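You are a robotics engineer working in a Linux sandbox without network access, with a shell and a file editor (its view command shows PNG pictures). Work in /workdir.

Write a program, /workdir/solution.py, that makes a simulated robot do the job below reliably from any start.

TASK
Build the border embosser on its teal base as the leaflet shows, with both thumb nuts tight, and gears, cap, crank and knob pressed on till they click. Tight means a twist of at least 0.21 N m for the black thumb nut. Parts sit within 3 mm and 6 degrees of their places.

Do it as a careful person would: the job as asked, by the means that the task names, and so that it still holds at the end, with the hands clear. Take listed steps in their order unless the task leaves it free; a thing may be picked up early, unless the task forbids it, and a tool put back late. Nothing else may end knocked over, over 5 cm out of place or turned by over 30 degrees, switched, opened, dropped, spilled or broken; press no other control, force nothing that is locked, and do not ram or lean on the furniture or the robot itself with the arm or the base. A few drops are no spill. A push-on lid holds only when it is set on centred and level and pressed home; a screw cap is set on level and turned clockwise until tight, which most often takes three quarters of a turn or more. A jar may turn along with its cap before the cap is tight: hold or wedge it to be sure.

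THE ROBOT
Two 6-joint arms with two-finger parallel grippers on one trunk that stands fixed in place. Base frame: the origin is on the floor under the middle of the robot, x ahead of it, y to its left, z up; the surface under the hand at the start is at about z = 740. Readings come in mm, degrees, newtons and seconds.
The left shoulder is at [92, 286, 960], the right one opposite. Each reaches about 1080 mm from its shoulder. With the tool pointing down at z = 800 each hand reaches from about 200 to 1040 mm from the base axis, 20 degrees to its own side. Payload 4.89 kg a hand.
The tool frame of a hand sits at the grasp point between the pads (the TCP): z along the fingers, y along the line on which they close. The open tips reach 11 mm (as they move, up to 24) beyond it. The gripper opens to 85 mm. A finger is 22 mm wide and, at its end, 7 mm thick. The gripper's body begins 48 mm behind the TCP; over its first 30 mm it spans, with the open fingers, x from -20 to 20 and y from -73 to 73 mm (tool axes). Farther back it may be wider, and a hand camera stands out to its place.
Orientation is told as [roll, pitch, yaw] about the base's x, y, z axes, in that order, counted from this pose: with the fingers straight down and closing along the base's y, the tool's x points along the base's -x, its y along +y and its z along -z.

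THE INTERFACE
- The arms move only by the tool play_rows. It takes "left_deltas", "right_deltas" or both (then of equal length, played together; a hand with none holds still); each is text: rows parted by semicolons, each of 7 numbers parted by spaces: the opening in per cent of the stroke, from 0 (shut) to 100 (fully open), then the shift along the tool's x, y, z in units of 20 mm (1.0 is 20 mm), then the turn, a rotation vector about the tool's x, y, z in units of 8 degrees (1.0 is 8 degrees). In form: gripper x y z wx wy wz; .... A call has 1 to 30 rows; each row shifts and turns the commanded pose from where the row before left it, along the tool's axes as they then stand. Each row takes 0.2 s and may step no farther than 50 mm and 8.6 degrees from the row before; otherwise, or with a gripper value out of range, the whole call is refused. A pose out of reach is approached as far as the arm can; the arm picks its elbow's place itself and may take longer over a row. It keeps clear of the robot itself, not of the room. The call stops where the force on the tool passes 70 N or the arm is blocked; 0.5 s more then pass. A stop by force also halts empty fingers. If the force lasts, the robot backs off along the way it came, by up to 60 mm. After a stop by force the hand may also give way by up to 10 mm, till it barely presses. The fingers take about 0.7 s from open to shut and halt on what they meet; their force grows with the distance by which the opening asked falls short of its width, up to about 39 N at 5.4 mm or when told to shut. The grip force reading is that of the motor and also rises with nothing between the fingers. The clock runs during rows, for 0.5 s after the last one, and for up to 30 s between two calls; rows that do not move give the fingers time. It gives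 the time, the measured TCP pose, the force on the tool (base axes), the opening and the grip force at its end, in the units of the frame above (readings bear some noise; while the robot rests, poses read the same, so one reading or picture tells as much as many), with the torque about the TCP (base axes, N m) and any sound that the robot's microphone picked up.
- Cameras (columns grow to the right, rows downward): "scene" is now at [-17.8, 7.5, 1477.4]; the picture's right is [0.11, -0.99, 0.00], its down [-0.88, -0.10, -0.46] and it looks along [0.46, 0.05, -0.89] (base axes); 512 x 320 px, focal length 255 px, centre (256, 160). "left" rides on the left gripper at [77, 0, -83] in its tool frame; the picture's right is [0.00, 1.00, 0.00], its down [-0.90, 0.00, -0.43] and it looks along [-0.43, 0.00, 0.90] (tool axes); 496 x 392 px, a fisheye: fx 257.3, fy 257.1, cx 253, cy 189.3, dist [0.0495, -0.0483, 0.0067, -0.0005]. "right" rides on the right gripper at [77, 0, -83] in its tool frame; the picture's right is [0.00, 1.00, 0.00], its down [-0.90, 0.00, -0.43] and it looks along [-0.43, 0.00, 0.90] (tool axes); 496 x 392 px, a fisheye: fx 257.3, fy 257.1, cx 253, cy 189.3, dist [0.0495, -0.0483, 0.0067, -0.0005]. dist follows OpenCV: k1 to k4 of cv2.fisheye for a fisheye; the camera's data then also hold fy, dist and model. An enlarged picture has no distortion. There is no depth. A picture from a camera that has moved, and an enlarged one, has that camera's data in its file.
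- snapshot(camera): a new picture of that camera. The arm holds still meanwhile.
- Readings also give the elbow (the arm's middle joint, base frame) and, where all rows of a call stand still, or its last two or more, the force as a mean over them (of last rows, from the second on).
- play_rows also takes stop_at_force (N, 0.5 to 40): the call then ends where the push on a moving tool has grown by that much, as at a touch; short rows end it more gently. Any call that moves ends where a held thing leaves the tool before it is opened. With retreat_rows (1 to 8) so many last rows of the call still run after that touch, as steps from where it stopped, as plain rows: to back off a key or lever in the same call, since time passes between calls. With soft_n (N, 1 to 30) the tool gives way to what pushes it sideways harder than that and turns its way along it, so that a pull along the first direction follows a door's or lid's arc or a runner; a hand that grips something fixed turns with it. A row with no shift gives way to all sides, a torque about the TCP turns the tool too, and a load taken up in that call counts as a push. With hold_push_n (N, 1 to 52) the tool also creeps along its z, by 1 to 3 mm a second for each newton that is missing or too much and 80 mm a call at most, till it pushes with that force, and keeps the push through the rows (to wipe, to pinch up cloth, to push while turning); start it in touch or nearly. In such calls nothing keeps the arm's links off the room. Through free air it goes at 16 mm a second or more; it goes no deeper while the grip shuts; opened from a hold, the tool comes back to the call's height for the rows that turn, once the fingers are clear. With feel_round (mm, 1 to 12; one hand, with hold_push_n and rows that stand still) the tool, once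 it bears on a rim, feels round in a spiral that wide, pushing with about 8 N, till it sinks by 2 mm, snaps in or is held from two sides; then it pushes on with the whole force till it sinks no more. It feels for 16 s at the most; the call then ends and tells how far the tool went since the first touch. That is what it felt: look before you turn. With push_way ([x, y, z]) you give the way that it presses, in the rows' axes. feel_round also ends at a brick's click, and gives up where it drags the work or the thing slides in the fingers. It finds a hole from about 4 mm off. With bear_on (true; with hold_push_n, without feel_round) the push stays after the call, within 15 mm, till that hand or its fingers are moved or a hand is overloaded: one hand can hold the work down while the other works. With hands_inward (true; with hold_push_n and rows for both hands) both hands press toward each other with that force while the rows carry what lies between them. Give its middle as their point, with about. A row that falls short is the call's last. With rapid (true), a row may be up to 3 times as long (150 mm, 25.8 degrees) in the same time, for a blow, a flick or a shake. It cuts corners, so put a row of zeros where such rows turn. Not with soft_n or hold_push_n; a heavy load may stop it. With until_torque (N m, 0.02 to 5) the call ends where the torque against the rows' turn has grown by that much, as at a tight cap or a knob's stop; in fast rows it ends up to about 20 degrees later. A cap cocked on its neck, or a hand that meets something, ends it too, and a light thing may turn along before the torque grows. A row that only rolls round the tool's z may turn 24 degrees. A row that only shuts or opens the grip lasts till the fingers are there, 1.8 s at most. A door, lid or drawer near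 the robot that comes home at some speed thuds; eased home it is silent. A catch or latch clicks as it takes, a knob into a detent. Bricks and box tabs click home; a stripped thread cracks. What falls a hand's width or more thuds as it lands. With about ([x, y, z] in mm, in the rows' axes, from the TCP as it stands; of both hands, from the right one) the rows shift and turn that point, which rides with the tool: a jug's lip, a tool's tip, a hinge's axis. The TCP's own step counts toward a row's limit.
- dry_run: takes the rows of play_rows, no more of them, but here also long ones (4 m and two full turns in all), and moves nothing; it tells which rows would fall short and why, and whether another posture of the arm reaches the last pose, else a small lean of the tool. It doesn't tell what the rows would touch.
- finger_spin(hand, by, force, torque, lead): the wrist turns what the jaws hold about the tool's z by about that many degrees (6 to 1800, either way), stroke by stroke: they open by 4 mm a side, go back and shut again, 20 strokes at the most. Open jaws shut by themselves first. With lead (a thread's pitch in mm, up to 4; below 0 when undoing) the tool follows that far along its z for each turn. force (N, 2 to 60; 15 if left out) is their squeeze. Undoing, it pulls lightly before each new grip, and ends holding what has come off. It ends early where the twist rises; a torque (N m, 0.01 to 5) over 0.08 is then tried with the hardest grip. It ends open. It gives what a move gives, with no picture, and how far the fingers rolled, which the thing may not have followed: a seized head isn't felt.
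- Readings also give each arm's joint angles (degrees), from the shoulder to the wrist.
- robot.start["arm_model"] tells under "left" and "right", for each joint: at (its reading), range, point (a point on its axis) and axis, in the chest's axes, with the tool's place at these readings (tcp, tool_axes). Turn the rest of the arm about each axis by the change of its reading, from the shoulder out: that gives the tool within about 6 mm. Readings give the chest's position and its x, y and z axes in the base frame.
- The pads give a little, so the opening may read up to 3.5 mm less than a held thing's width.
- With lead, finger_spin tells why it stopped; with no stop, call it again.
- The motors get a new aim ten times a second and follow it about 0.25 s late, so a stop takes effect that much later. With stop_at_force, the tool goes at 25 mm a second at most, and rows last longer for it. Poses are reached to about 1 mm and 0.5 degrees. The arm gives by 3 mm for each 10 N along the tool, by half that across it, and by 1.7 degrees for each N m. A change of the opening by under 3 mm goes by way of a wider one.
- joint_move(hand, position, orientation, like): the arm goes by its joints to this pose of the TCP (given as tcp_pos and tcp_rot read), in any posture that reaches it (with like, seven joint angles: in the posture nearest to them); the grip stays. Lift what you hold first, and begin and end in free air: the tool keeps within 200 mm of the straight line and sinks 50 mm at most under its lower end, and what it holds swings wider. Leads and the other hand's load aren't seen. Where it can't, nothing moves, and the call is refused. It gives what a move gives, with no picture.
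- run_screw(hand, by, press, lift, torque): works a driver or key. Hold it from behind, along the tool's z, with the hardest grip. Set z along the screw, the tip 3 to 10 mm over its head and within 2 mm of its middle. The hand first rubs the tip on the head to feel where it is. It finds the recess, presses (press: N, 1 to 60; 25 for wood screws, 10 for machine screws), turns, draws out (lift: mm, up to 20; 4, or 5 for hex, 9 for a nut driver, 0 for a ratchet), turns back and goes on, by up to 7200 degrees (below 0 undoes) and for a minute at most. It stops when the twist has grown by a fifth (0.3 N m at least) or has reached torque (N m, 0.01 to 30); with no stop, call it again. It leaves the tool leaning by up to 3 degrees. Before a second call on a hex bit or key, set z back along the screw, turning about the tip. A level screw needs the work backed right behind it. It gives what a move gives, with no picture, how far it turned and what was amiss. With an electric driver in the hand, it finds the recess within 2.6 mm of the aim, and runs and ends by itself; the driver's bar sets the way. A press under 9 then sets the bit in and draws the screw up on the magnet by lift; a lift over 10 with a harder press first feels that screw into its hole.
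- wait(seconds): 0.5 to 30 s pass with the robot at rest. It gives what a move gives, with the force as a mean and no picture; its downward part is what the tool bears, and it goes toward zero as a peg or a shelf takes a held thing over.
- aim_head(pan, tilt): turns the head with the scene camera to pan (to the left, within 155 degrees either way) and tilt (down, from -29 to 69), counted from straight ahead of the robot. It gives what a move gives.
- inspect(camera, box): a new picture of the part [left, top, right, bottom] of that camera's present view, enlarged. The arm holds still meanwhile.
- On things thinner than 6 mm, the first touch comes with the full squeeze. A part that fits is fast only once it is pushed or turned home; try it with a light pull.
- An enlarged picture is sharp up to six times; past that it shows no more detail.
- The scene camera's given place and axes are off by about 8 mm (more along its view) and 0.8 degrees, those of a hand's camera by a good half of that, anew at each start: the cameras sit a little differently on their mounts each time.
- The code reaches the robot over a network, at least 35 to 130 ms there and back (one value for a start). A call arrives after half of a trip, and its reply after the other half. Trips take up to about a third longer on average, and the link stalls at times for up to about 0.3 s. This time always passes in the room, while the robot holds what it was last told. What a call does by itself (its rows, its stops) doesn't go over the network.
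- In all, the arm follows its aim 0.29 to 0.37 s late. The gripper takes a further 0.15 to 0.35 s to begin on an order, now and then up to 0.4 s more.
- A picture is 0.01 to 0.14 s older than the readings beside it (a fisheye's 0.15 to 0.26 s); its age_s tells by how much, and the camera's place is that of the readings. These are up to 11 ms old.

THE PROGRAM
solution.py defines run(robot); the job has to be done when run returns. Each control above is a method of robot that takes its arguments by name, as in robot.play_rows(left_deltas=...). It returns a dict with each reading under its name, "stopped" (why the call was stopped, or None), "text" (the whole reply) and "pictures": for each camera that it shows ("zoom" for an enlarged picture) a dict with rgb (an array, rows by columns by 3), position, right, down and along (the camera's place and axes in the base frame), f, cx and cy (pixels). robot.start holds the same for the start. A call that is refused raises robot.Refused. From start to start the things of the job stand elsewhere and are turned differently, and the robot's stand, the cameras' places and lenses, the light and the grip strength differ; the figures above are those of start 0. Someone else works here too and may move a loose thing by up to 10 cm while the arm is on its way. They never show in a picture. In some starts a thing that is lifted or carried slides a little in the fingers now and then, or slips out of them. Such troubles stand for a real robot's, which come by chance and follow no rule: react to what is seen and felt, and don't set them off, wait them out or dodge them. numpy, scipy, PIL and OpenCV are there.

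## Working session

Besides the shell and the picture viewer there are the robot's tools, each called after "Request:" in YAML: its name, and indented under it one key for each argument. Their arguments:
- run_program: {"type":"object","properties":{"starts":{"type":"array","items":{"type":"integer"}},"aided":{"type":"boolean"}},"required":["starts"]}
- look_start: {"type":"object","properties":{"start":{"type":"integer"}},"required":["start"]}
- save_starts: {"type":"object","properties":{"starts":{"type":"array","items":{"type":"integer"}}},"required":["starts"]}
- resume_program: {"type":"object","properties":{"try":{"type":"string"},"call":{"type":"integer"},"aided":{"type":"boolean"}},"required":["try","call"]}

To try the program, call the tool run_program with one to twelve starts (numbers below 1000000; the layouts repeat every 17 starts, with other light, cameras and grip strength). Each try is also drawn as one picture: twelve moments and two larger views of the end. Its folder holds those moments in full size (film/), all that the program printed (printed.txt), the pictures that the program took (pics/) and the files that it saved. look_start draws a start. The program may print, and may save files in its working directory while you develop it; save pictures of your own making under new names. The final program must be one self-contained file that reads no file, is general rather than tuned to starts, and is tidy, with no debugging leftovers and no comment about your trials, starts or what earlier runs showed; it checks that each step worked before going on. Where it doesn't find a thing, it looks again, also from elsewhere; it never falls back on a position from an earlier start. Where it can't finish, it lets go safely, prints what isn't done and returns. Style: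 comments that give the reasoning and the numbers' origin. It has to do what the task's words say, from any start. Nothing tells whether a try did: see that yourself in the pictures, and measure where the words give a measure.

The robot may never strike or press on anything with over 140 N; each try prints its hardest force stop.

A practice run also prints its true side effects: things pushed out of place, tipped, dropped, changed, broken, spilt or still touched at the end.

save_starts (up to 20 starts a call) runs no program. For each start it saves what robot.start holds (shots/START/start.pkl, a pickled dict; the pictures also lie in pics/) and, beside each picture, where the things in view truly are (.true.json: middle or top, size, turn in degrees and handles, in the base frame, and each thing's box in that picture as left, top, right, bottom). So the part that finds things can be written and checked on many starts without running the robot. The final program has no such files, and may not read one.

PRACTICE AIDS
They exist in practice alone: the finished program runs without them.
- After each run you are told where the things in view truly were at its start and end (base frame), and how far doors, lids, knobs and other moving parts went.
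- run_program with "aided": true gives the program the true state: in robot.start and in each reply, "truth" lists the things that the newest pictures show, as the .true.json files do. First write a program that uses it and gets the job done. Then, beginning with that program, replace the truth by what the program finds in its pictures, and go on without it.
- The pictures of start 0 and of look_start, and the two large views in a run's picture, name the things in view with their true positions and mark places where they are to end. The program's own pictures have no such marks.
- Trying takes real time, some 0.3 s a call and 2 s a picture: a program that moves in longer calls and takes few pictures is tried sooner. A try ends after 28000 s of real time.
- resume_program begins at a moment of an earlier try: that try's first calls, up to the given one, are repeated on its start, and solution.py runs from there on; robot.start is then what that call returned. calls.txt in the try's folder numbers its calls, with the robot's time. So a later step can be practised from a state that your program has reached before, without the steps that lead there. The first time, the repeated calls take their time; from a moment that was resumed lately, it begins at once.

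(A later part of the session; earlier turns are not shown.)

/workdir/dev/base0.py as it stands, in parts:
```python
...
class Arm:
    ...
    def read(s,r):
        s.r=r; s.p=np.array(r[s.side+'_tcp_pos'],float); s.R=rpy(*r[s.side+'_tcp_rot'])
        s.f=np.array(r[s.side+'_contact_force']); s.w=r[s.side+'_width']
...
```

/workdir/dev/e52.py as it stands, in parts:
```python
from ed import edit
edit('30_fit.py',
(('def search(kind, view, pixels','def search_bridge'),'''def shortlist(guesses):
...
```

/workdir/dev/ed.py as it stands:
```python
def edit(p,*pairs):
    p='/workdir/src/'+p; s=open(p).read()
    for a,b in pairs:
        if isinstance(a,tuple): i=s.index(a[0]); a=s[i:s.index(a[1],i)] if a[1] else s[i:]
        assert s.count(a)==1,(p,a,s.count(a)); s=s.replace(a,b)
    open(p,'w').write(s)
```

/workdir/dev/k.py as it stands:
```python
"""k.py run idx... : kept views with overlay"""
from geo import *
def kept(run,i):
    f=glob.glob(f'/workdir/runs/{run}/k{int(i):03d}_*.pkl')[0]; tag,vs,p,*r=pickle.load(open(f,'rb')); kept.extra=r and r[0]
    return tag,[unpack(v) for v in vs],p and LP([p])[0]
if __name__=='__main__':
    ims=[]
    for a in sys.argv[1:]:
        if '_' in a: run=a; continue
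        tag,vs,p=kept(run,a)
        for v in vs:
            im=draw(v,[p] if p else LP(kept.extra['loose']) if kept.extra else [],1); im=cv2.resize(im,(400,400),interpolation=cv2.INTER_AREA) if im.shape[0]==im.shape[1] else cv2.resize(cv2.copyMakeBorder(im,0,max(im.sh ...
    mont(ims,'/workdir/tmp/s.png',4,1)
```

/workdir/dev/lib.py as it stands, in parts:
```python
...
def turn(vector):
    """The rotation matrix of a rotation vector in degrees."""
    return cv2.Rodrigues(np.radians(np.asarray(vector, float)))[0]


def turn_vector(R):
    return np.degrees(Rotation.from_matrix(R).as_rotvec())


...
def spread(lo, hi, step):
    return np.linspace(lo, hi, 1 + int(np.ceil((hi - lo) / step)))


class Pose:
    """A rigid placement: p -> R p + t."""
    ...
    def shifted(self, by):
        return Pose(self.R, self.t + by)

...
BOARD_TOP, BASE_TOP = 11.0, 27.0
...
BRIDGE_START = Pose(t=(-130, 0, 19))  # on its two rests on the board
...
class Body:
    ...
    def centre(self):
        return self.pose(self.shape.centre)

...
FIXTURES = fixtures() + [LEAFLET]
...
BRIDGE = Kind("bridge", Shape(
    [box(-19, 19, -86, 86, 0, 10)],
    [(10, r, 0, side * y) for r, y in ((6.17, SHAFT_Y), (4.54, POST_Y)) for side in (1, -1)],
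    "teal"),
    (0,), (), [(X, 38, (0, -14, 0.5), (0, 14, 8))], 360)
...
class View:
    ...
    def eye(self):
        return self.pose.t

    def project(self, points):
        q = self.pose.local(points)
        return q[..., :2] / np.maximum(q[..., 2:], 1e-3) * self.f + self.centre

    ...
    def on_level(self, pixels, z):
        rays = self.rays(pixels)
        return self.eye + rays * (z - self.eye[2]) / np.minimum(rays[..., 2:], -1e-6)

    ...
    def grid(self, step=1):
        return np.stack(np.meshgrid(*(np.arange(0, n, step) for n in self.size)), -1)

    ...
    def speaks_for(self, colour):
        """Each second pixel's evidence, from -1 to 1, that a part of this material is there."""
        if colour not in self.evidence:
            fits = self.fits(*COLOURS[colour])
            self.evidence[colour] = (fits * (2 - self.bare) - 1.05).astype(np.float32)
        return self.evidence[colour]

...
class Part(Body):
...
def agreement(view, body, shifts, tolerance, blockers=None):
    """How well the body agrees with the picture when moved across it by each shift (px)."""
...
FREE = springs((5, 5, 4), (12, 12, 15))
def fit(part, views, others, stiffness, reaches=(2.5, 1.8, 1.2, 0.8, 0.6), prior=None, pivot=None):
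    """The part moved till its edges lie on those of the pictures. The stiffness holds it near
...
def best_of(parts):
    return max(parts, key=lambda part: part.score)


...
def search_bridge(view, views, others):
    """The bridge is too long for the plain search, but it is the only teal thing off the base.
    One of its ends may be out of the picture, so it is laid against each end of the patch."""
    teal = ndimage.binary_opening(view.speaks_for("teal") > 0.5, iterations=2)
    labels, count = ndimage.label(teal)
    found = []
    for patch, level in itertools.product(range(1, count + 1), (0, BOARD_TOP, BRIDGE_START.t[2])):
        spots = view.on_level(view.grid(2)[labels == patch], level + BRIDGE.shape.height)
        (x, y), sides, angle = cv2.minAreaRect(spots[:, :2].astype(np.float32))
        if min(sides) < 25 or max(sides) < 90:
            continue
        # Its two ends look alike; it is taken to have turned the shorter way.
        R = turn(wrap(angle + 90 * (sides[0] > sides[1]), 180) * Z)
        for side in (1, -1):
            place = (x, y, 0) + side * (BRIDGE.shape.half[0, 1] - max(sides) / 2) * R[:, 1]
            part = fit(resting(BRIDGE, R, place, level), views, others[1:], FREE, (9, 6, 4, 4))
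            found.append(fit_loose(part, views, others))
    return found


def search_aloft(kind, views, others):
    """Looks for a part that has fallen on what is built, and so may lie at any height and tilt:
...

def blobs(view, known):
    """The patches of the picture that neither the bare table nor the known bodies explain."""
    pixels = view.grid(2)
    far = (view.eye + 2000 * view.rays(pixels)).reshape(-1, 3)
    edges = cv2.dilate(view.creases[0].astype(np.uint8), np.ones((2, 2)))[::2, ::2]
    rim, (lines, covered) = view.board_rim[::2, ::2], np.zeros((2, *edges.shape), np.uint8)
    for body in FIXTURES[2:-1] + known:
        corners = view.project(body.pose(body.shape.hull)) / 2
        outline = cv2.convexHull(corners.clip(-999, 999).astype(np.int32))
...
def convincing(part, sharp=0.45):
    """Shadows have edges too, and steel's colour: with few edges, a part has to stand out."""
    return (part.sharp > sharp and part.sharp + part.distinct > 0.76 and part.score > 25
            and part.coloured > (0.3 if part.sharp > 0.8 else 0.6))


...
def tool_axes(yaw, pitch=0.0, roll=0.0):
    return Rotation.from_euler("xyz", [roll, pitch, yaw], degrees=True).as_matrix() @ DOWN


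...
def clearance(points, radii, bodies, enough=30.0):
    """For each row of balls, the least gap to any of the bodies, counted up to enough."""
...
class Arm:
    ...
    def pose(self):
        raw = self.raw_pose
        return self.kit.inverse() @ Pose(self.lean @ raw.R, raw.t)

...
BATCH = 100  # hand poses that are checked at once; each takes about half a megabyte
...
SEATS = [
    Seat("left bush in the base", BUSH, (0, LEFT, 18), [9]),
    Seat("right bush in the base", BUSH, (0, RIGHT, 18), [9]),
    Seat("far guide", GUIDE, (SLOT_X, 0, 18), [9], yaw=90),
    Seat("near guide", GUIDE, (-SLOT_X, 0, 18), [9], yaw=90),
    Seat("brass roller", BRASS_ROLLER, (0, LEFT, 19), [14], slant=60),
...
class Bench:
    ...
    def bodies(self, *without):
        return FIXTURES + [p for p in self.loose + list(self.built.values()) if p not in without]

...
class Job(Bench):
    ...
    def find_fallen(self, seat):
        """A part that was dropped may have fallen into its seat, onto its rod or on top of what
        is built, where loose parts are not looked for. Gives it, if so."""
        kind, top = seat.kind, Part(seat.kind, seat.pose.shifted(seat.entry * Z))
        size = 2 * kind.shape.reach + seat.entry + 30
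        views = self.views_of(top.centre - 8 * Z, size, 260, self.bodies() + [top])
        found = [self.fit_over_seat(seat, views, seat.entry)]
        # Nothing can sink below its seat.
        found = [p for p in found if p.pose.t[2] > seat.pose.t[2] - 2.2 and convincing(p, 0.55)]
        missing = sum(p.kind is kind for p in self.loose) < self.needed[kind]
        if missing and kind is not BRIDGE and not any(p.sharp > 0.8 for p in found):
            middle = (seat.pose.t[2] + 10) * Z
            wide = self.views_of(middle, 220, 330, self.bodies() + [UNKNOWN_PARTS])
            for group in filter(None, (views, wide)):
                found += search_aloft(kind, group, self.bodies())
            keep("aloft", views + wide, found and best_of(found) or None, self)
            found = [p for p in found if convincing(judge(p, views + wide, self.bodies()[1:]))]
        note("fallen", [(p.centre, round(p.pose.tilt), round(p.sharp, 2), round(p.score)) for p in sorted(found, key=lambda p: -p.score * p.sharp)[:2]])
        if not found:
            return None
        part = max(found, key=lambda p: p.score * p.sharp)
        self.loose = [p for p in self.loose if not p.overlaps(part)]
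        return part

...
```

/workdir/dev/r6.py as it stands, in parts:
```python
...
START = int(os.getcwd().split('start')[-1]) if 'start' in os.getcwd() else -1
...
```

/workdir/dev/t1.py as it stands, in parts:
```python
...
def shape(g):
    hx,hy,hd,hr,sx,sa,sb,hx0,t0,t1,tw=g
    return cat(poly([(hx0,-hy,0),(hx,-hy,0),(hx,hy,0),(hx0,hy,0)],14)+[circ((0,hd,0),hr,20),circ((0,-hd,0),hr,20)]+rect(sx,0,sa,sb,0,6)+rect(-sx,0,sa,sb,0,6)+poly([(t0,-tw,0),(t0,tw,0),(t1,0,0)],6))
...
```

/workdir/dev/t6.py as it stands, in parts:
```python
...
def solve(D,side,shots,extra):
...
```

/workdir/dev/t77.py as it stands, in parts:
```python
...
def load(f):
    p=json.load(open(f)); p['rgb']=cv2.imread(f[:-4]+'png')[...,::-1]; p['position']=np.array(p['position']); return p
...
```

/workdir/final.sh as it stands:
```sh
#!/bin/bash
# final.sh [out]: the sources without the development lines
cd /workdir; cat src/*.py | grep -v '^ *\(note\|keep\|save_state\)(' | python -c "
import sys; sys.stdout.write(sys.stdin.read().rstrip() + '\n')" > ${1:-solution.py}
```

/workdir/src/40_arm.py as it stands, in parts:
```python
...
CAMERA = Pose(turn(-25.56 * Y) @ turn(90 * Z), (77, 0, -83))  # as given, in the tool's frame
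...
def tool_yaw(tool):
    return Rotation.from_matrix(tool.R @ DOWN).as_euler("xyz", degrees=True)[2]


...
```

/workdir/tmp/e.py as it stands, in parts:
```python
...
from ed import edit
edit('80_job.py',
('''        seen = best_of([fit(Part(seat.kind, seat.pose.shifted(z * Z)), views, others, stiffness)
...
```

```bash
cd /workdir; grep -n "bias" src/*.py; grep -n "def raw_pose" -B2 -A22 src/40_arm.py | cut -d- -f2-; cd dev; python3 - <<'E'
from k import *
for run in ('039_start177','039_start184'):
  S=pickle.load(open(f'../runs/{run}/state8.pkl','rb')); print(run,'bias',[a[4] for a in S['arms']])
  fs=sorted(glob.glob(f'../runs/{run}/k*.pkl'))
  for f in (fs[88:106] if '177' in run else fs[20:34]):
    tag,vs,*_=pickle.load(open(f,'rb')); d=vs[0]; R,t=d['raw']
    off=t-(np.array(d['pic']['position'])-R@CAMERA.t)
    print(os.path.basename(f)[:9],d['side'][0],'yaw %4.0f tilt %3.0f'%(tool_yaw(Pose(R,t)),180-Pose(R,t).tilt),'base',off,'tool',off@R, 'age',d['pic'].get('age_s'))
E
```

```text
src/40_arm.py:125:        self.bias = np.zeros(3)  # the TCP as it reads, less where the camera's data put it
src/40_arm.py:307:        tcp = picture["position"] - raw.R @ CAMERA.t + self.bias
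src/50_moves.py:187:    arm.bias = np.mean([v.raw.t + v.raw.R @ CAMERA.t - v.picture["position"] for v, _ in shots], 0)

    @property
132:    def raw_pose(self):
        roll, pitch, yaw = self.reading("tcp_rot")
        return Pose(tool_axes(yaw, pitch, roll), self.reading("tcp_pos"))

    @property
    def pose(self):
        raw = self.raw_pose
        return self.kit.inverse() @ Pose(self.lean @ raw.R, raw.t)

    @property
    def aimed_at(self):
        """Where the next rows count from. The hand stops at random some 0.5 mm from its aim, so
        the aim is kept track of, and drawn only part of the way to where the hand is."""
        at = self.pose.t
        if self.aim is None or np.linalg.norm(self.aim - at) > 3:
            return at
        return at + 0.7 * (self.aim - at)

    @property
    def home(self):
        """Where it waits while the other arm works: high above its own side. The forearm
        stands 130 mm farther out than the hand, and has to keep off the wall."""
        x, y, z = self.kit.local(self.root + (390, self.sign * 20, 200))
039_start177 bias [array([-0.12,  0.36,  1.84]), array([ 0.39, -0.55,  0.63])]
k089_seat r yaw    0 tilt  10 base [ 0.18 -0.55  0.91] tool [-0.02 -0.55 -0.93] age 0.229
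k090_upda l yaw   48 tilt  10 base [ 0.18 -0.36  1.82] tool [ 0.47 -0.36 -1.77] age 0.222
k091_hove l yaw   49 tilt  35 base [ 0.9  -0.11  2.05] tool [ 0.64 -0.18 -2.14] age 0.233
k092_hand l yaw   49 tilt  35 base [1.07 0.34 1.99] tool [ 0.21  0.04 -2.27] age 0.217
k093_hand l yaw   30 tilt  30 base [-1.24 -0.65  0.96] tool [ 0.74  0.04 -1.52] age 0.213
k094_hand l yaw   30 tilt  34 base [0.95 0.37 2.24] tool [ 0.4  -0.16 -2.43] age 0.234
k095_hand l yaw   30 tilt  24 base [0.45 0.29 1.91] tool [ 0.28  0.02 -1.97] age 0.212
k096_upda l yaw   30 tilt  10 base [ 0.02 -0.16  1.91] tool [ 0.39 -0.14 -1.87] age 0.236
k097_hove l yaw   32 tilt  33 base [0.83 0.7  2.08] tool [ 0.25  0.16 -2.32] age 0.218
k098_hand l yaw   32 tilt  33 base [0.62 0.54 2.01] tool [ 0.41  0.14 -2.13] age 0.218
k099_hand l yaw   -0 tilt  30 base [-1.57  0.57  0.86] tool [ 0.93  0.56 -1.52] age 0.215
k100_hand l yaw   30 tilt   4 base [-0.37 -0.33  1.9 ] tool [ 0.36 -0.1  -1.93] age 0.219
k101_upda l yaw   30 tilt  10 base [ 0.04 -0.17  1.7 ] tool [ 0.34 -0.17 -1.67] age 0.235
k102_hove l yaw   31 tilt  33 base [0.55 0.65 1.91] tool [ 0.37  0.27 -2.04] age 0.234
k103_hand l yaw   31 tilt  33 base [0.85 0.74 2.25] tool [ 0.29  0.21 -2.49] age 0.208
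k104_hand l yaw   30 tilt  30 base [-1.41 -0.75  0.98] tool [ 0.9   0.05 -1.65] age 0.236
k105_hand l yaw   30 tilt   6 base [-0.81 -0.29  1.9 ] tool [ 0.65  0.15 -1.97] age 0.228
k106_upda l yaw   15 tilt  10 base [-0.29  0.15  1.81] tool [ 0.55  0.21 -1.74] age 0.227
039_start184 bias [array([-0.38,  0.69, -0.43]), array([0.57, 0.31, 0.65])]
k021_hove l yaw   25 tilt   0 base [-0.37  0.62 -0.17] tool [0.07 0.71 0.17] age 0.171
k022_hand l yaw   25 tilt   0 base [-0.35  0.56 -0.47] tool [0.09 0.66 0.47] age 0.172
k023_hand l yaw    0 tilt   0 base [-0.51  0.71 -0.53] tool [0.51 0.71 0.53] age 0.2
k024_hand l yaw    0 tilt   1 base [-0.33  0.58 -0.1 ] tool [0.32 0.58 0.1 ] age 0.184
k025_seat l yaw    0 tilt   1 base [-0.43  0.68 -0.2 ] tool [0.42 0.68 0.21] age 0.179
k026_upda l yaw  -30 tilt  10 base [-0.32  0.9  -0.68] tool [0.59 0.62 0.8 ] age 0.19
k027_hove l yaw  -30 tilt   0 base [-0.08  0.55 -0.33] tool [0.34 0.43 0.33] age 0.196
k028_hand l yaw  -30 tilt   0 base [-0.37  0.77 -0.64] tool [0.7  0.48 0.63] age 0.181
k029_hand l yaw  -30 tilt   0 base [-0.17  0.96 -0.37] tool [0.63 0.75 0.37] age 0.189
k030_hand l yaw  -30 tilt   1 base [-0.25  0.75 -0.53] tool [0.58 0.52 0.54] age 0.173
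k031_seat l yaw  -30 tilt   0 base [-0.2   0.99 -0.4 ] tool [0.67 0.76 0.4 ] age 0.185
k032_seat l yaw  -30 tilt   0 base [-0.2   0.99 -0.4 ] tool [0.67 0.76 0.4 ] age 0.185
k033_upda r yaw    0 tilt  10 base [0.31 0.12 0.42] tool [-0.23  0.12 -0.47] age 0.196
k034_hove r yaw    0 tilt   0 base [0.3 0.4 0.8] tool [-0.3  0.4 -0.8] age 0.181
```

```bash
cd /workdir; sed -n 140,200p src/50_moves.py; cd dev; cat > m3.py <<'E'
from k import *
import re
rows=[];pred=[]
for run in sorted(glob.glob('../runs/03[3459]_*')):
    st=sorted(glob.glob(run+'/state*.pkl'))
    if not st: continue
    S=pickle.load(open(st[0],'rb')); data={'left':[], 'right':[]}
    hands={int(m[1])+1:float(m[2]) for m in re.finditer(r'k(\d+) +in hand +\[ *\S+ +(\S+) +\S+ *\] \S+ 0\.[89]',open(run+'/printed.txt').read())}
    H={'left':[], 'right':[]}
    for f in sorted(glob.glob(run+'/k*.pkl')):
        tag,vs,*_=pickle.load(open(f,'rb')); k=int(os.path.basename(f)[1:4])
        for d in vs:
            R,t=d['raw']; data[d['side']].append((R,t-(np.array(d['pic']['position'])-R@CAMERA.t)))
        if tag=='hand' and k in hands: H[vs[0]['side']].append((vs[0]['raw'][0],hands[k]))
    for i,side in enumerate(data):
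        D=data[side]
        if len(D)<25: continue
        A=np.vstack([np.hstack([np.eye(3),R]) for R,_ in D]); y=np.concatenate([o for _,o in D])
        x=np.linalg.solve(A.T@A+.02*np.eye(6),A.T@y); sd=lambda A:(y-A@np.linalg.lstsq(A,y,rcond=None)[0]).std()
        bias=S['arms'][i][4]
        rows.append(np.r_[x,sd(A),sd(A[:,:3]),sd(A[:,3:])])
        for R,h in H[side]: pred.append(((bias-x[:3])@R[:,1],x[:3]@R[:,1],h))
rows=np.array(rows);print(len(rows),'rms base',np.sqrt((rows[:,:3]**2).mean(0)),'rms tool',np.sqrt((rows[:,3:6]**2).mean(0)),'resid both/base/tool',rows[:,6:].mean(0))
print(rows[:12])
P=np.array(pred); A=np.c_[P[:,:2],np.ones(len(P))]; c=np.linalg.lstsq(A,P[:,2],rcond=None)[0]
print(len(P),'in-hand y offset sd',P[:,2].std(),'slopes on (tool part, base part, 1)',c,'resid',(P[:,2]-A@c).std())
E
python3 m3.py
```

```text
        arms[0].call("aim_head", pan=pan, tilt=tilt)
        picture = robot.snapshot(camera="scene")["pictures"]["scene"]


# Before the parts are found, keep above the tallest one, a roller that stands on the board.
UNKNOWN_PARTS = Body(Shape([box(*TABLE, 0, 124)], step=100))


def match_marks(view):
    """Moves the view's camera till the base's marks fit. Gives their edges, if most are found."""
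    points, tangents = BASE_MARKS
    hidden = view.blockers[0].hides(view.eye, points)
    shifts = square_of_shifts(50, 2)
    support = edge_support(view, points[~hidden], tangents[~hidden], shifts, 4.0)
    shift = shifts[support.sum(1).argmax()]
    view.pose = view.pose.shifted(view.pose.R[:, :2] @ -shift * view.pixel_size(BASE_TOP * Z))
    for reach in (10, 7, 5, 3, 2):
        found, normals, contrast = view.find_edges(points, tangents, reach)
        contrast[hidden] = 0
        step = pose_step([(view, reach, points, found, normals, contrast)], BASE_TOP * Z,
                         springs([20] * 3, [5] * 3))
        view.pose = step.inverse() @ view.pose
    miss = abs(((view.project(points) - found) * normals).sum(1))
    use = (miss < 1) & (contrast > 4)
    return (points[use], found[use], normals[use]) if use.mean() > 0.6 else None


def base_shift(views, bodies):
    """How the base has slid and turned. No motion is told unless most of its marks are found."""
    shift, fitting = Pose(), []
    standing = [body for body in bodies if body not in LEVELS]
    for reach in (12, 10, 7, 5, 3, 2) if views else ():
        points, tangents = shift(BASE_MARKS[0]), BASE_MARKS[1] @ shift.R.T
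        sightings, fitting = [], []
        for view in views:
            seen = unhidden(view, points + Z, view.blockers + standing)
            found, normals, contrast = view.find_edges(points[seen], tangents[seen], reach)
            sightings.append((view, reach, points[seen], found, normals, contrast))
            miss = ((view.project(points[seen]) - found) * normals).sum(1)
            fitting += list((abs(miss) < 1.5) & (contrast > 4))
        shift = pose_step(sightings, BASE_TOP * Z, springs((5, 5, 1e-3), (1e-3, 1e-3, 3))) @ shift
    note("  marks", sum(fitting), len(fitting))
    return shift if sum(fitting) > max(0.6 * len(fitting), 40) else Pose()


def solve_calibration(arm, shots):
    """Sets the arm's kit frame and errors to what fits all shots. Gives each one's miss (px)."""
    arm.bias = np.mean([v.raw.t + v.raw.R @ CAMERA.t - v.picture["position"] for v, _ in shots], 0)
    # The unknowns and their spreads: the kit's place and yaw, the readings' lean, the mount.
    prior = np.r_[arm.kit.t, arm.kit.yaw, np.zeros(9)]
    spreads = np.array([20, 20, 10, 3, 0.15, 0.15, 0.15, 5, 5, 6, 0.5, 0.5, 0.5])

    def misses(x):
        arm.kit, arm.lean, arm.mount = Pose(turn(x[3] * Z), x[:3]), turn(x[4:7]), x[7:]
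        for view, (points, found, normals) in shots:
            view.pose = arm.camera_pose(view.picture, view.raw)
            yield ((view.project(points) - found) * normals).sum(1)

    def errors(x):
        # The points of one view share its pose's noise, so each counts for little, and a far-off
        # one for less still. The spreads count in full: till the hand has turned, they alone
32 rms base [0.45 0.46 0.59] rms tool [0.25 0.03 0.42] resid both/base/tool [0.16 0.18 0.28]
[[ 0.44 -0.66 -0.41  0.13  0.01  0.07  0.16  0.17  0.36]
 [-0.59 -0.36  0.86  0.08 -0.01  0.15  0.15  0.16  0.33]
 [ 0.23  0.53 -0.58  0.41  0.05 -0.66  0.16  0.21  0.25]
 [ 0.42 -0.17  0.58  0.11 -0.05  0.04  0.16  0.17  0.21]
 [ 0.59 -0.04 -0.43  0.17  0.   -0.07  0.15  0.16  0.26]
 [-0.1  -0.5   0.74  0.04  0.01  0.18  0.15  0.15  0.24]
 [-0.22 -0.51 -0.26  0.1  -0.03  0.11  0.16  0.17  0.23]
 [-0.46  0.19  0.67  0.13  0.02  0.17  0.17  0.18  0.26]
 [ 0.03 -0.71 -0.51  0.22 -0.03 -0.06  0.16  0.17  0.27]
 [-0.57  0.09  0.63  0.19 -0.   -0.04  0.16  0.18  0.29]
 [ 0.01 -0.76 -0.45  0.11  0.02  0.02  0.16  0.16  0.28]
 [-0.64 -0.02  0.73  0.12  0.03  0.02  0.16  0.17  0.32]]
647 in-hand y offset sd 0.3639062523667313 slopes on (tool part, base part, 1) [ 0.82 -0.25 -0.04] resid 0.332481773860105
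```

```bash
cd /workdir; sed -n 200,262p src/50_moves.py; cd dev; cat > m4.py <<'E'
from k import *
out=[]
for run in sorted(glob.glob('../runs/02[3-9]_*')+glob.glob('../runs/03[0-9]_*')):
    fs=sorted(glob.glob(run+'/k*.pkl'))
    if len(fs)<40: continue
    data={'left':[], 'right':[]}
    for f in fs:
        for d in pickle.load(open(f,'rb'))[1]:
            R,t=d['raw']; data[d['side']].append((R,t-(np.array(d['pic']['position'])-R@CAMERA.t)))
    for side,D in data.items():
        if len(D)<25: continue
        A=np.vstack([np.hstack([np.eye(3),R]) for R,_ in D]); y=np.concatenate([o for _,o in D])
        x=np.linalg.solve(A.T@A+.02*np.eye(6),A.T@y); out.append((os.path.basename(run),side[0],x[3:],x[:3]))
C=np.array([o[2] for o in out]); print(len(C),'mean',C.mean(0),'median',np.median(C,0))
print('sorted along view',np.sort(C@CAMERA.R[:,2]).round(1))
print('base z',np.sort(np.array([o[3][2] for o in out])).round(1))
for o in out:
    if np.linalg.norm(o[2])>.6: print(*o)
E
python3 m4.py
```

```text
        # one for less still. The spreads count in full: till the hand has turned, they alone
        # tell a shift of the mount from one of the kit.
        return np.concatenate([(x - prior) / spreads, *(0.5 * np.arcsinh(m) for m in misses(x))])

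    return [np.median(abs(m)) for m in misses(least_squares(errors, prior, x_scale=spreads).x)]


def colour_gain(views):
    """The factors that give the board round the base the colour WOOD."""
    wood = []
    for view in views:
        spots = view.on_level(view.grid(4), BOARD_TOP)
        bare = within(spots, BOARD, 8) & ~within(spots, (-170, 75, -115, 115))
        wood.append(view.rgb[::4, ::4][bare])
    wood = np.concatenate(wood)
    usual = np.median(wood, 0)
    # Red is the first to be overexposed and blue the last, so the hue is taken where red is not.
    sound = wood[(wood[:, 0] > 0.85 * usual[0]) & (wood[:, 0] < 250)]
    hue = np.median(sound, 0) if len(sound) > 50 else usual
    return WOOD / hue * hue[2] / usual[2]


def calibrate(arm, twist):
    """Finds the kit's frame and the errors of the arm's camera from views of the base's top, all
    turned by twist. The views differ in turn, tilt, distance and place in the picture, for each
    of these tells one pair of errors apart. Where one is out of reach, the tool leans forward."""
    arm.lean, arm.mount = np.eye(3), np.zeros(6)
    bodies = FIXTURES + [UNKNOWN_PARTS]
    middle, inward, shots = np.array([-6, 0, BASE_TOP]), -arm.sign, []
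    for yaw, pitch, distance, off_axis in (
            (0, 15, 380, (0, -10)), (0, 0, 400, (30 * inward, -10)), (0, -25, 285, (0, -8)),
            (0, 0, 400, (-30 * inward, -10)), (85 * inward, 0, 245, (0, -10)),
            (150 * inward, 10, 300, (0, -8)), (-80 * inward, 0, 300, (0, -15))):
        for forward, share in ((0, 1), (10, 0.9), (20, 0.9), (30, 0.9), (40, 0.9)):
            goal = arm.aimed(middle, turn(-forward * Y) @ tool_axes(yaw + twist, pitch),
                             max(share * distance, 245), off_axis)
            if has_way(arm, goal, bodies):
                break
        else:
            continue
        travel(arm, goal, bodies, opening=STROKE)
        view = arm.look(middle, 215 if shots else 330)
        if not shots:
            shift, match = find_base(view, middle, 200, 2, range(-6, 7, 2))
            if match < 0.4:
                continue
            view.pose = shift.inverse() @ view.pose
        edges = match_marks(view)
        if edges:
            shots.append((view, edges))
            misses = solve_calibration(arm, shots)
    # A good view fits to 0.2 px. One that disagrees with the rest is left out.
    if len(shots) > 5 and max(misses) > 0.45:
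        del shots[np.argmax(misses)]
        misses = solve_calibration(arm, shots)
    turns = [wrap(view.raw.yaw - shots[0][0].raw.yaw) for view, _ in shots]
    if len(shots) < 4 or np.median(misses) > 0.5 or np.ptp(turns) < 70:
        raise Trouble(f"the {arm.side} camera could not be calibrated on the base")
    arm.gain = colour_gain([view for view, _ in shots])
    note("calibrated", arm.side, len(shots), np.array(misses), arm.kit.t, turn_vector(arm.lean), arm.mount)


def go_and_look(arm, target, size, distance, yaw, bodies, asides):
122 mean [ 0.14  0.   -0.  ] median [0.13 0.   0.03]
sorted along view [-2.4 -0.8 -0.8 -0.5 -0.4 -0.4 -0.3 -0.3 -0.3 -0.3 -0.3 -0.3 -0.3 -0.2 -0.2 -0.2 -0.2 -0.2 -0.2 -0.2 -0.1 -0.1 -0.1 -0.1 -0.1 -0.1 -0.1 -0.1 -0.1 -0.1 -0.1 -0.1 -0.1 -0.1 -0.1 -0.1 -0.1 -0.1 -0.1 -0.1 -0.1 -0.1 -0.1
 -0.1 -0.  -0.  -0.  -0.  -0.  -0.  -0.  -0.  -0.  -0.  -0.  -0.  -0.  -0.  -0.  -0.  -0.  -0.  -0.  -0.  -0.  -0.  -0.  -0.  -0.  -0.  -0.  -0.  -0.  -0.   0.   0.   0.   0.   0.   0.   0.   0.   0.   0.   0.   0.
  0.   0.   0.   0.   0.   0.   0.   0.   0.1  0.1  0.1  0.1  0.1  0.1  0.1  0.1  0.1  0.1  0.1  0.1  0.1  0.1  0.1  0.1  0.1  0.1  0.1  0.1  0.1  0.2  0.2  0.2  0.2  0.3  0.3  0.4]
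base z [-0.8 -0.8 -0.8 -0.7 -0.6 -0.6 -0.6 -0.5 -0.5 -0.5 -0.5 -0.5 -0.5 -0.5 -0.5 -0.5 -0.5 -0.5 -0.5 -0.5 -0.5 -0.5 -0.5 -0.4 -0.4 -0.4 -0.4 -0.4 -0.4 -0.4 -0.4 -0.4 -0.4 -0.4 -0.4 -0.4 -0.4 -0.4 -0.4 -0.4 -0.4 -0.4 -0.4
 -0.4 -0.4 -0.4 -0.4 -0.3 -0.3 -0.3 -0.3 -0.3 -0.3 -0.3 -0.3 -0.3 -0.3 -0.2 -0.2 -0.2 -0.1  0.   0.2  0.2  0.4  0.5  0.5  0.5  0.6  0.6  0.6  0.6  0.6  0.6  0.6  0.6  0.6  0.6  0.6  0.6  0.6  0.7  0.7  0.7  0.7  0.7
  0.7  0.7  0.7  0.7  0.7  0.7  0.7  0.7  0.7  0.7  0.7  0.7  0.7  0.7  0.7  0.8  0.8  0.8  0.8  0.8  0.8  0.8  0.8  0.8  0.9  0.9  0.9  0.9  0.9  0.9  0.9  0.9  1.   1.   1.1  1.2]
024_start113 r [ 0.22 -0.06 -0.81] [ 0.47 -0.08 -0.25]
035_start1012 l [ 0.41  0.05 -0.66] [ 0.23  0.53 -0.58]
039_start177 l [ 1.14  0.   -2.15] [ 0.52  0.4  -0.35]
```

```bash
cd /workdir/dev && python3 - <<'E'
from ed import edit
edit('50_moves.py',
('''def solve_calibration(arm, shots):''','''def reading_bias(views):
    """The TCP as it reads, less where the camera's data put it. These data may also set the
    camera farther along its line of sight than CAMERA does; that part turns with the tool, and is
    left to the mount where it stands out from the noise of about 0.2 mm."""
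    offs = np.array([view.raw(CAMERA.t) - view.picture["position"] for view in views])
    sights = np.array([view.raw.R @ CAMERA.axis for view in views])
    varying = sights - sights.mean(0)
    along = (varying * offs).sum() / ((varying ** 2).sum() + 0.05)
    return (offs - along * (abs(along) > 0.7) * sights).mean(0)


def solve_calibration(arm, shots):'''),
('''np.mean([v.raw.t + v.raw.R @ CAMERA.t - v.picture["position"] for v, _ in shots], 0)''','''reading_bias([view for view, _ in shots])'''),
('''turn_vector(arm.lean), arm.mount)''','''turn_vector(arm.lean), arm.mount, arm.bias)'''))
edit('30_fit.py',
('''    One of its ends may be out of the picture, so it is laid against each end of the patch."""
    teal = ndimage.binary_opening(view.speaks_for("teal") > 0.5, iterations=2)
    labels, count = ndimage.label(teal)
    found = []
    for patch, level in itertools.product(range(1, count + 1), (0, BOARD_TOP, BRIDGE_START.t[2])):
        spots = view.on_level(view.grid(2)[labels == patch], level + BRIDGE.shape.height)
''','''    One of its ends may be out of the picture, so it is laid against each end of the patch. Across
    a corner of the base it shows as two patches, so the two largest are also tried as one."""
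    teal = ndimage.binary_opening(view.speaks_for("teal") > 0.5, iterations=2)
    labels, count = ndimage.label(teal)
    patches = sorted((labels == k for k in range(1, count + 1)), key=np.count_nonzero)
    ways = list(itertools.product(patches, (0, BOARD_TOP, BRIDGE_START.t[2])))
    ways += [(patches[-1] | patches[-2], BASE_TOP)] if count > 1 else []
    found = []
    for patch, level in ways:
        spots = view.on_level(view.grid(2)[patch], level + BRIDGE.shape.height)
'''),
('''def blobs(view, known):''','''def search_bridge_aloft(views, others):
    """Looks for the bridge on what is built, where it is teal on teal: at any turn and lean, and
    at the heights of the base's top, of the guides' sides and of their tops."""
    view, guesses = views[0], []
    spots = np.array(list(itertools.product(spread(-90, 80, 4), spread(-120, 120, 4), [0])))
    for height, lean, yaw in itertools.product((32, 52, 75), range(-60, 61, 30), range(-90, 90, 6)):
        R, middles = turn(yaw * Z) @ turn(lean * Y), spots + height * Z
        guess = Part(BRIDGE, Pose(R, height * Z - R @ BRIDGE.shape.centre))
        totals = agreement(view, guess, view.project(middles) - view.project(height * Z), 2.5)
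        guess.pose, guess.score = guess.pose.shifted(spots[totals.argmax()]), totals.max()
        guesses.append(guess)
    found = sorted(guesses, key=lambda guess: -guess.score)[:24]
    for reaches in ((9, 6, 4, 4), (6, 4, 2.5, 1.8), (1.8, 1.2, 0.8, 0.6)):
        found = [fit(part, views, others[1:], FREE, reaches) for part in found]
        found = sorted(found, key=lambda part: -part.score)[:len(found) // 2]
    return found


def blobs(view, known):'''))
edit('80_job.py',
('''        if missing and kind is not BRIDGE and not any(p.sharp > 0.8 for p in found):''','''        if missing and not any(p.sharp > 0.8 for p in found):'''),
('''                found += search_aloft(kind, group, self.bodies())
''','''                found += (search_bridge_aloft(group, self.bodies()) if kind is BRIDGE
                          else search_aloft(kind, group, self.bodies()))
'''))
E
cd .. && cat src/*.py dev/hook.py > dev/lib.py && cd dev && cat > m5.py <<'E'
from sim import *
import tracemalloc
built=[Part(s.kind,s.pose) for s in SEATS[:8]]
sh=lambda p:(p.centre.round(1),'tilt',round(p.pose.tilt),'yaw',round(p.pose.yaw),'sharp %.2f dist %.2f col %.2f score %d'%(p.sharp,p.distinct,p.coloured,p.score),bool(convincing(p)))
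for run,ks in (('039_start3',(58,59,60,69)),('039_start2',(64,65,66,70,72)),('039_start5',(66,)),('039_start6',(63,))):
    for i in ks:
        tag,vs,_=kept(run,i); t=time.time()
        a=search_bridge(vs[0],vs,FIXTURES+built); t1=time.time()
        print(run,i,tag,'plain',*(sh(best_of(a)) if a else ['-']),'%.1fs'%(t1-t))
        if tag!='update':
            b=search_bridge_aloft(vs,FIXTURES+built); print('      aloft',*sh(best_of(b)),'%.1fs'%(time.time()-t1))
# noise of the bias estimate
Rs=[tool_axes(y,p) for y,p in ((0,15),(0,0),(0,-25),(0,0),(-85,0),(-150,10),(80,0))]
S=np.array([R@CAMERA.axis for R in Rs]); V=S-S.mean(0); print('sum',(V**2).sum(),'sd',.17/np.sqrt((V**2).sum()),'x-offset effect',(V*np.array([R@[.13,0,0] for R in Rs])).sum()/(V**2).sum())
E
python3 m5.py
```

```text
039_start3 58 update plain [-57.6  58.9  32. ] tilt 1 yaw -26 sharp 0.98 dist 0.54 col 0.95 score 921 True 0.4s
039_start3 59 base plain [-58.   59.1  31.7] tilt 0 yaw -26 sharp 0.90 dist 0.49 col 0.94 score 734 True 1.0s
      aloft [-58.   59.1  31.8] tilt 0 yaw -26 sharp 0.90 dist 0.49 col 0.94 score 734 True 4.5s
039_start3 60 seat plain [-58.1  58.9  31.8] tilt 1 yaw -26 sharp 0.90 dist 0.51 col 0.94 score 846 True 0.5s
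      aloft [-58.1  58.9  31.8] tilt 1 yaw -26 sharp 0.90 dist 0.51 col 0.94 score 847 True 4.0s
039_start3 69 seat plain [-58.2  59.5  31.1] tilt 1 yaw -26 sharp 0.89 dist 0.51 col 0.94 score 825 True 0.5s
      aloft [-58.2  59.5  31.1] tilt 1 yaw -26 sharp 0.89 dist 0.51 col 0.94 score 828 True 3.8s
039_start2 64 update plain [-73.3  35.4  24.6] tilt 30 yaw 0 sharp 0.89 dist 0.59 col 0.94 score 906 True 0.7s
039_start2 65 base plain [-73.6  35.5  24.7] tilt 30 yaw 0 sharp 0.92 dist 0.57 col 0.94 score 848 True 0.8s
      aloft [-73.6  35.5  24.7] tilt 30 yaw 0 sharp 0.92 dist 0.57 col 0.94 score 848 True 4.2s
039_start2 66 seat plain [-73.9  35.5  24. ] tilt 30 yaw 0 sharp 0.89 dist 0.59 col 0.94 score 906 True 0.7s
      aloft [-73.8  35.5  24. ] tilt 30 yaw 0 sharp 0.89 dist 0.59 col 0.94 score 908 True 4.0s
039_start2 70 update plain [-100.   39.   22.] tilt 22 yaw 2 sharp 0.97 dist 0.88 col 0.91 score 1271 True 0.6s
039_start2 72 seat plain [-100.5   38.8   22.1] tilt 20 yaw 2 sharp 0.87 dist 0.86 col 0.87 score 1239 True 0.6s
      aloft [-100.5   38.8   22.1] tilt 20 yaw 2 sharp 0.87 dist 0.86 col 0.87 score 1239 True 4.1s
039_start5 66 seat plain [-85.5  37.   16. ] tilt 0 yaw 1 sharp 0.92 dist 0.78 col 0.93 score 1351 True 0.8s
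      aloft [-85.5  37.   16.1] tilt 0 yaw 1 sharp 0.92 dist 0.78 col 0.93 score 1263 True 3.9s
039_start6 63 seat plain [-132.2    8.7   24. ] tilt 0 yaw -5 sharp 0.91 dist 0.95 col 0.96 score 1534 True 0.6s
      aloft [-41.3   4.4  21. ] tilt 0 yaw 0 sharp 0.98 dist 0.00 col 0.00 score 182 False 3.8s
sum 1.110903907000434 sd 0.16129120045967713 x-offset effect -0.25808934800707356
```

```bash
cd /workdir/dev && python3 - <<'E'
from ed import edit
edit('50_moves.py',('''(abs(along) > 0.7)''','''(abs(along) > 0.9)'''),
('''left to the mount where it stands out from the noise of about 0.2 mm."""''','''left to the mount where it stands well out from the estimate's error of about 0.3 mm."""'''))
edit('30_fit.py',('''        found = sorted(found, key=lambda part: -part.score)[:len(found) // 2]
    return found
''','''        found = sorted(found, key=lambda part: -part.score)[:len(found) // 2]
    # Sunk into the base, its edges would fit those of the base.
    return [part for part in found if clearance(part.pose(part.shape.skin)[None], 0, others) > -3]
'''))
s=open('r6.py').read()
i=s.index('DROPS ='); j=s.index('LAST =')
s=s[:i]+"DROPS = {3: [(-45, 50), (-35, 39)], 4: [(-45, -50), (-12, 13)], 7: [(-52, 46), (-28, 31)], 8: [(-38, -42), (-58, -42)], 9: [(-30, 33), (-45, 48)], 10: [(-16, -18), (-41, -45)], 11: [(-3, 2), (-49, 48)]}.get(START, [])\n"+s[j:]
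open('r6.py','w').write(s)
E
cd .. && ./build.sh dev/r6.py && cd dev && sed -i "s/^for run,ks in .*/for run,ks in (('039_start3',(60,)),('039_start2',(66,72)),('039_start6',(63,))):/; s/print('      aloft',\*sh(best_of(b))/print('      aloft',*(sh(best_of(b)) if b else '-')/" m5.py && python3 m5.py && cd ..
```

```text
039_start3 60 seat plain [-58.1  58.9  31.8] tilt 1 yaw -26 sharp 0.90 dist 0.51 col 0.94 score 846 True 0.6s
      aloft [-58.1  58.9  31.8] tilt 1 yaw -26 sharp 0.90 dist 0.51 col 0.94 score 847 True 4.1s
039_start2 66 seat plain [-73.9  35.5  24. ] tilt 30 yaw 0 sharp 0.89 dist 0.59 col 0.94 score 906 True 0.7s
      aloft [-73.8  35.5  24. ] tilt 30 yaw 0 sharp 0.89 dist 0.59 col 0.94 score 908 True 4.0s
039_start2 72 seat plain [-100.5   38.8   22.1] tilt 20 yaw 2 sharp 0.87 dist 0.86 col 0.87 score 1239 True 0.6s
      aloft [-100.5   38.8   22.1] tilt 20 yaw 2 sharp 0.87 dist 0.86 col 0.87 score 1239 True 3.8s
039_start6 63 seat plain [-132.2    8.7   24. ] tilt 0 yaw -5 sharp 0.91 dist 0.95 col 0.96 score 1534 True 0.6s
      aloft - 3.8s
sum 1.110903907000434 sd 0.16129120045967713 x-offset effect -0.25808934800707356
```

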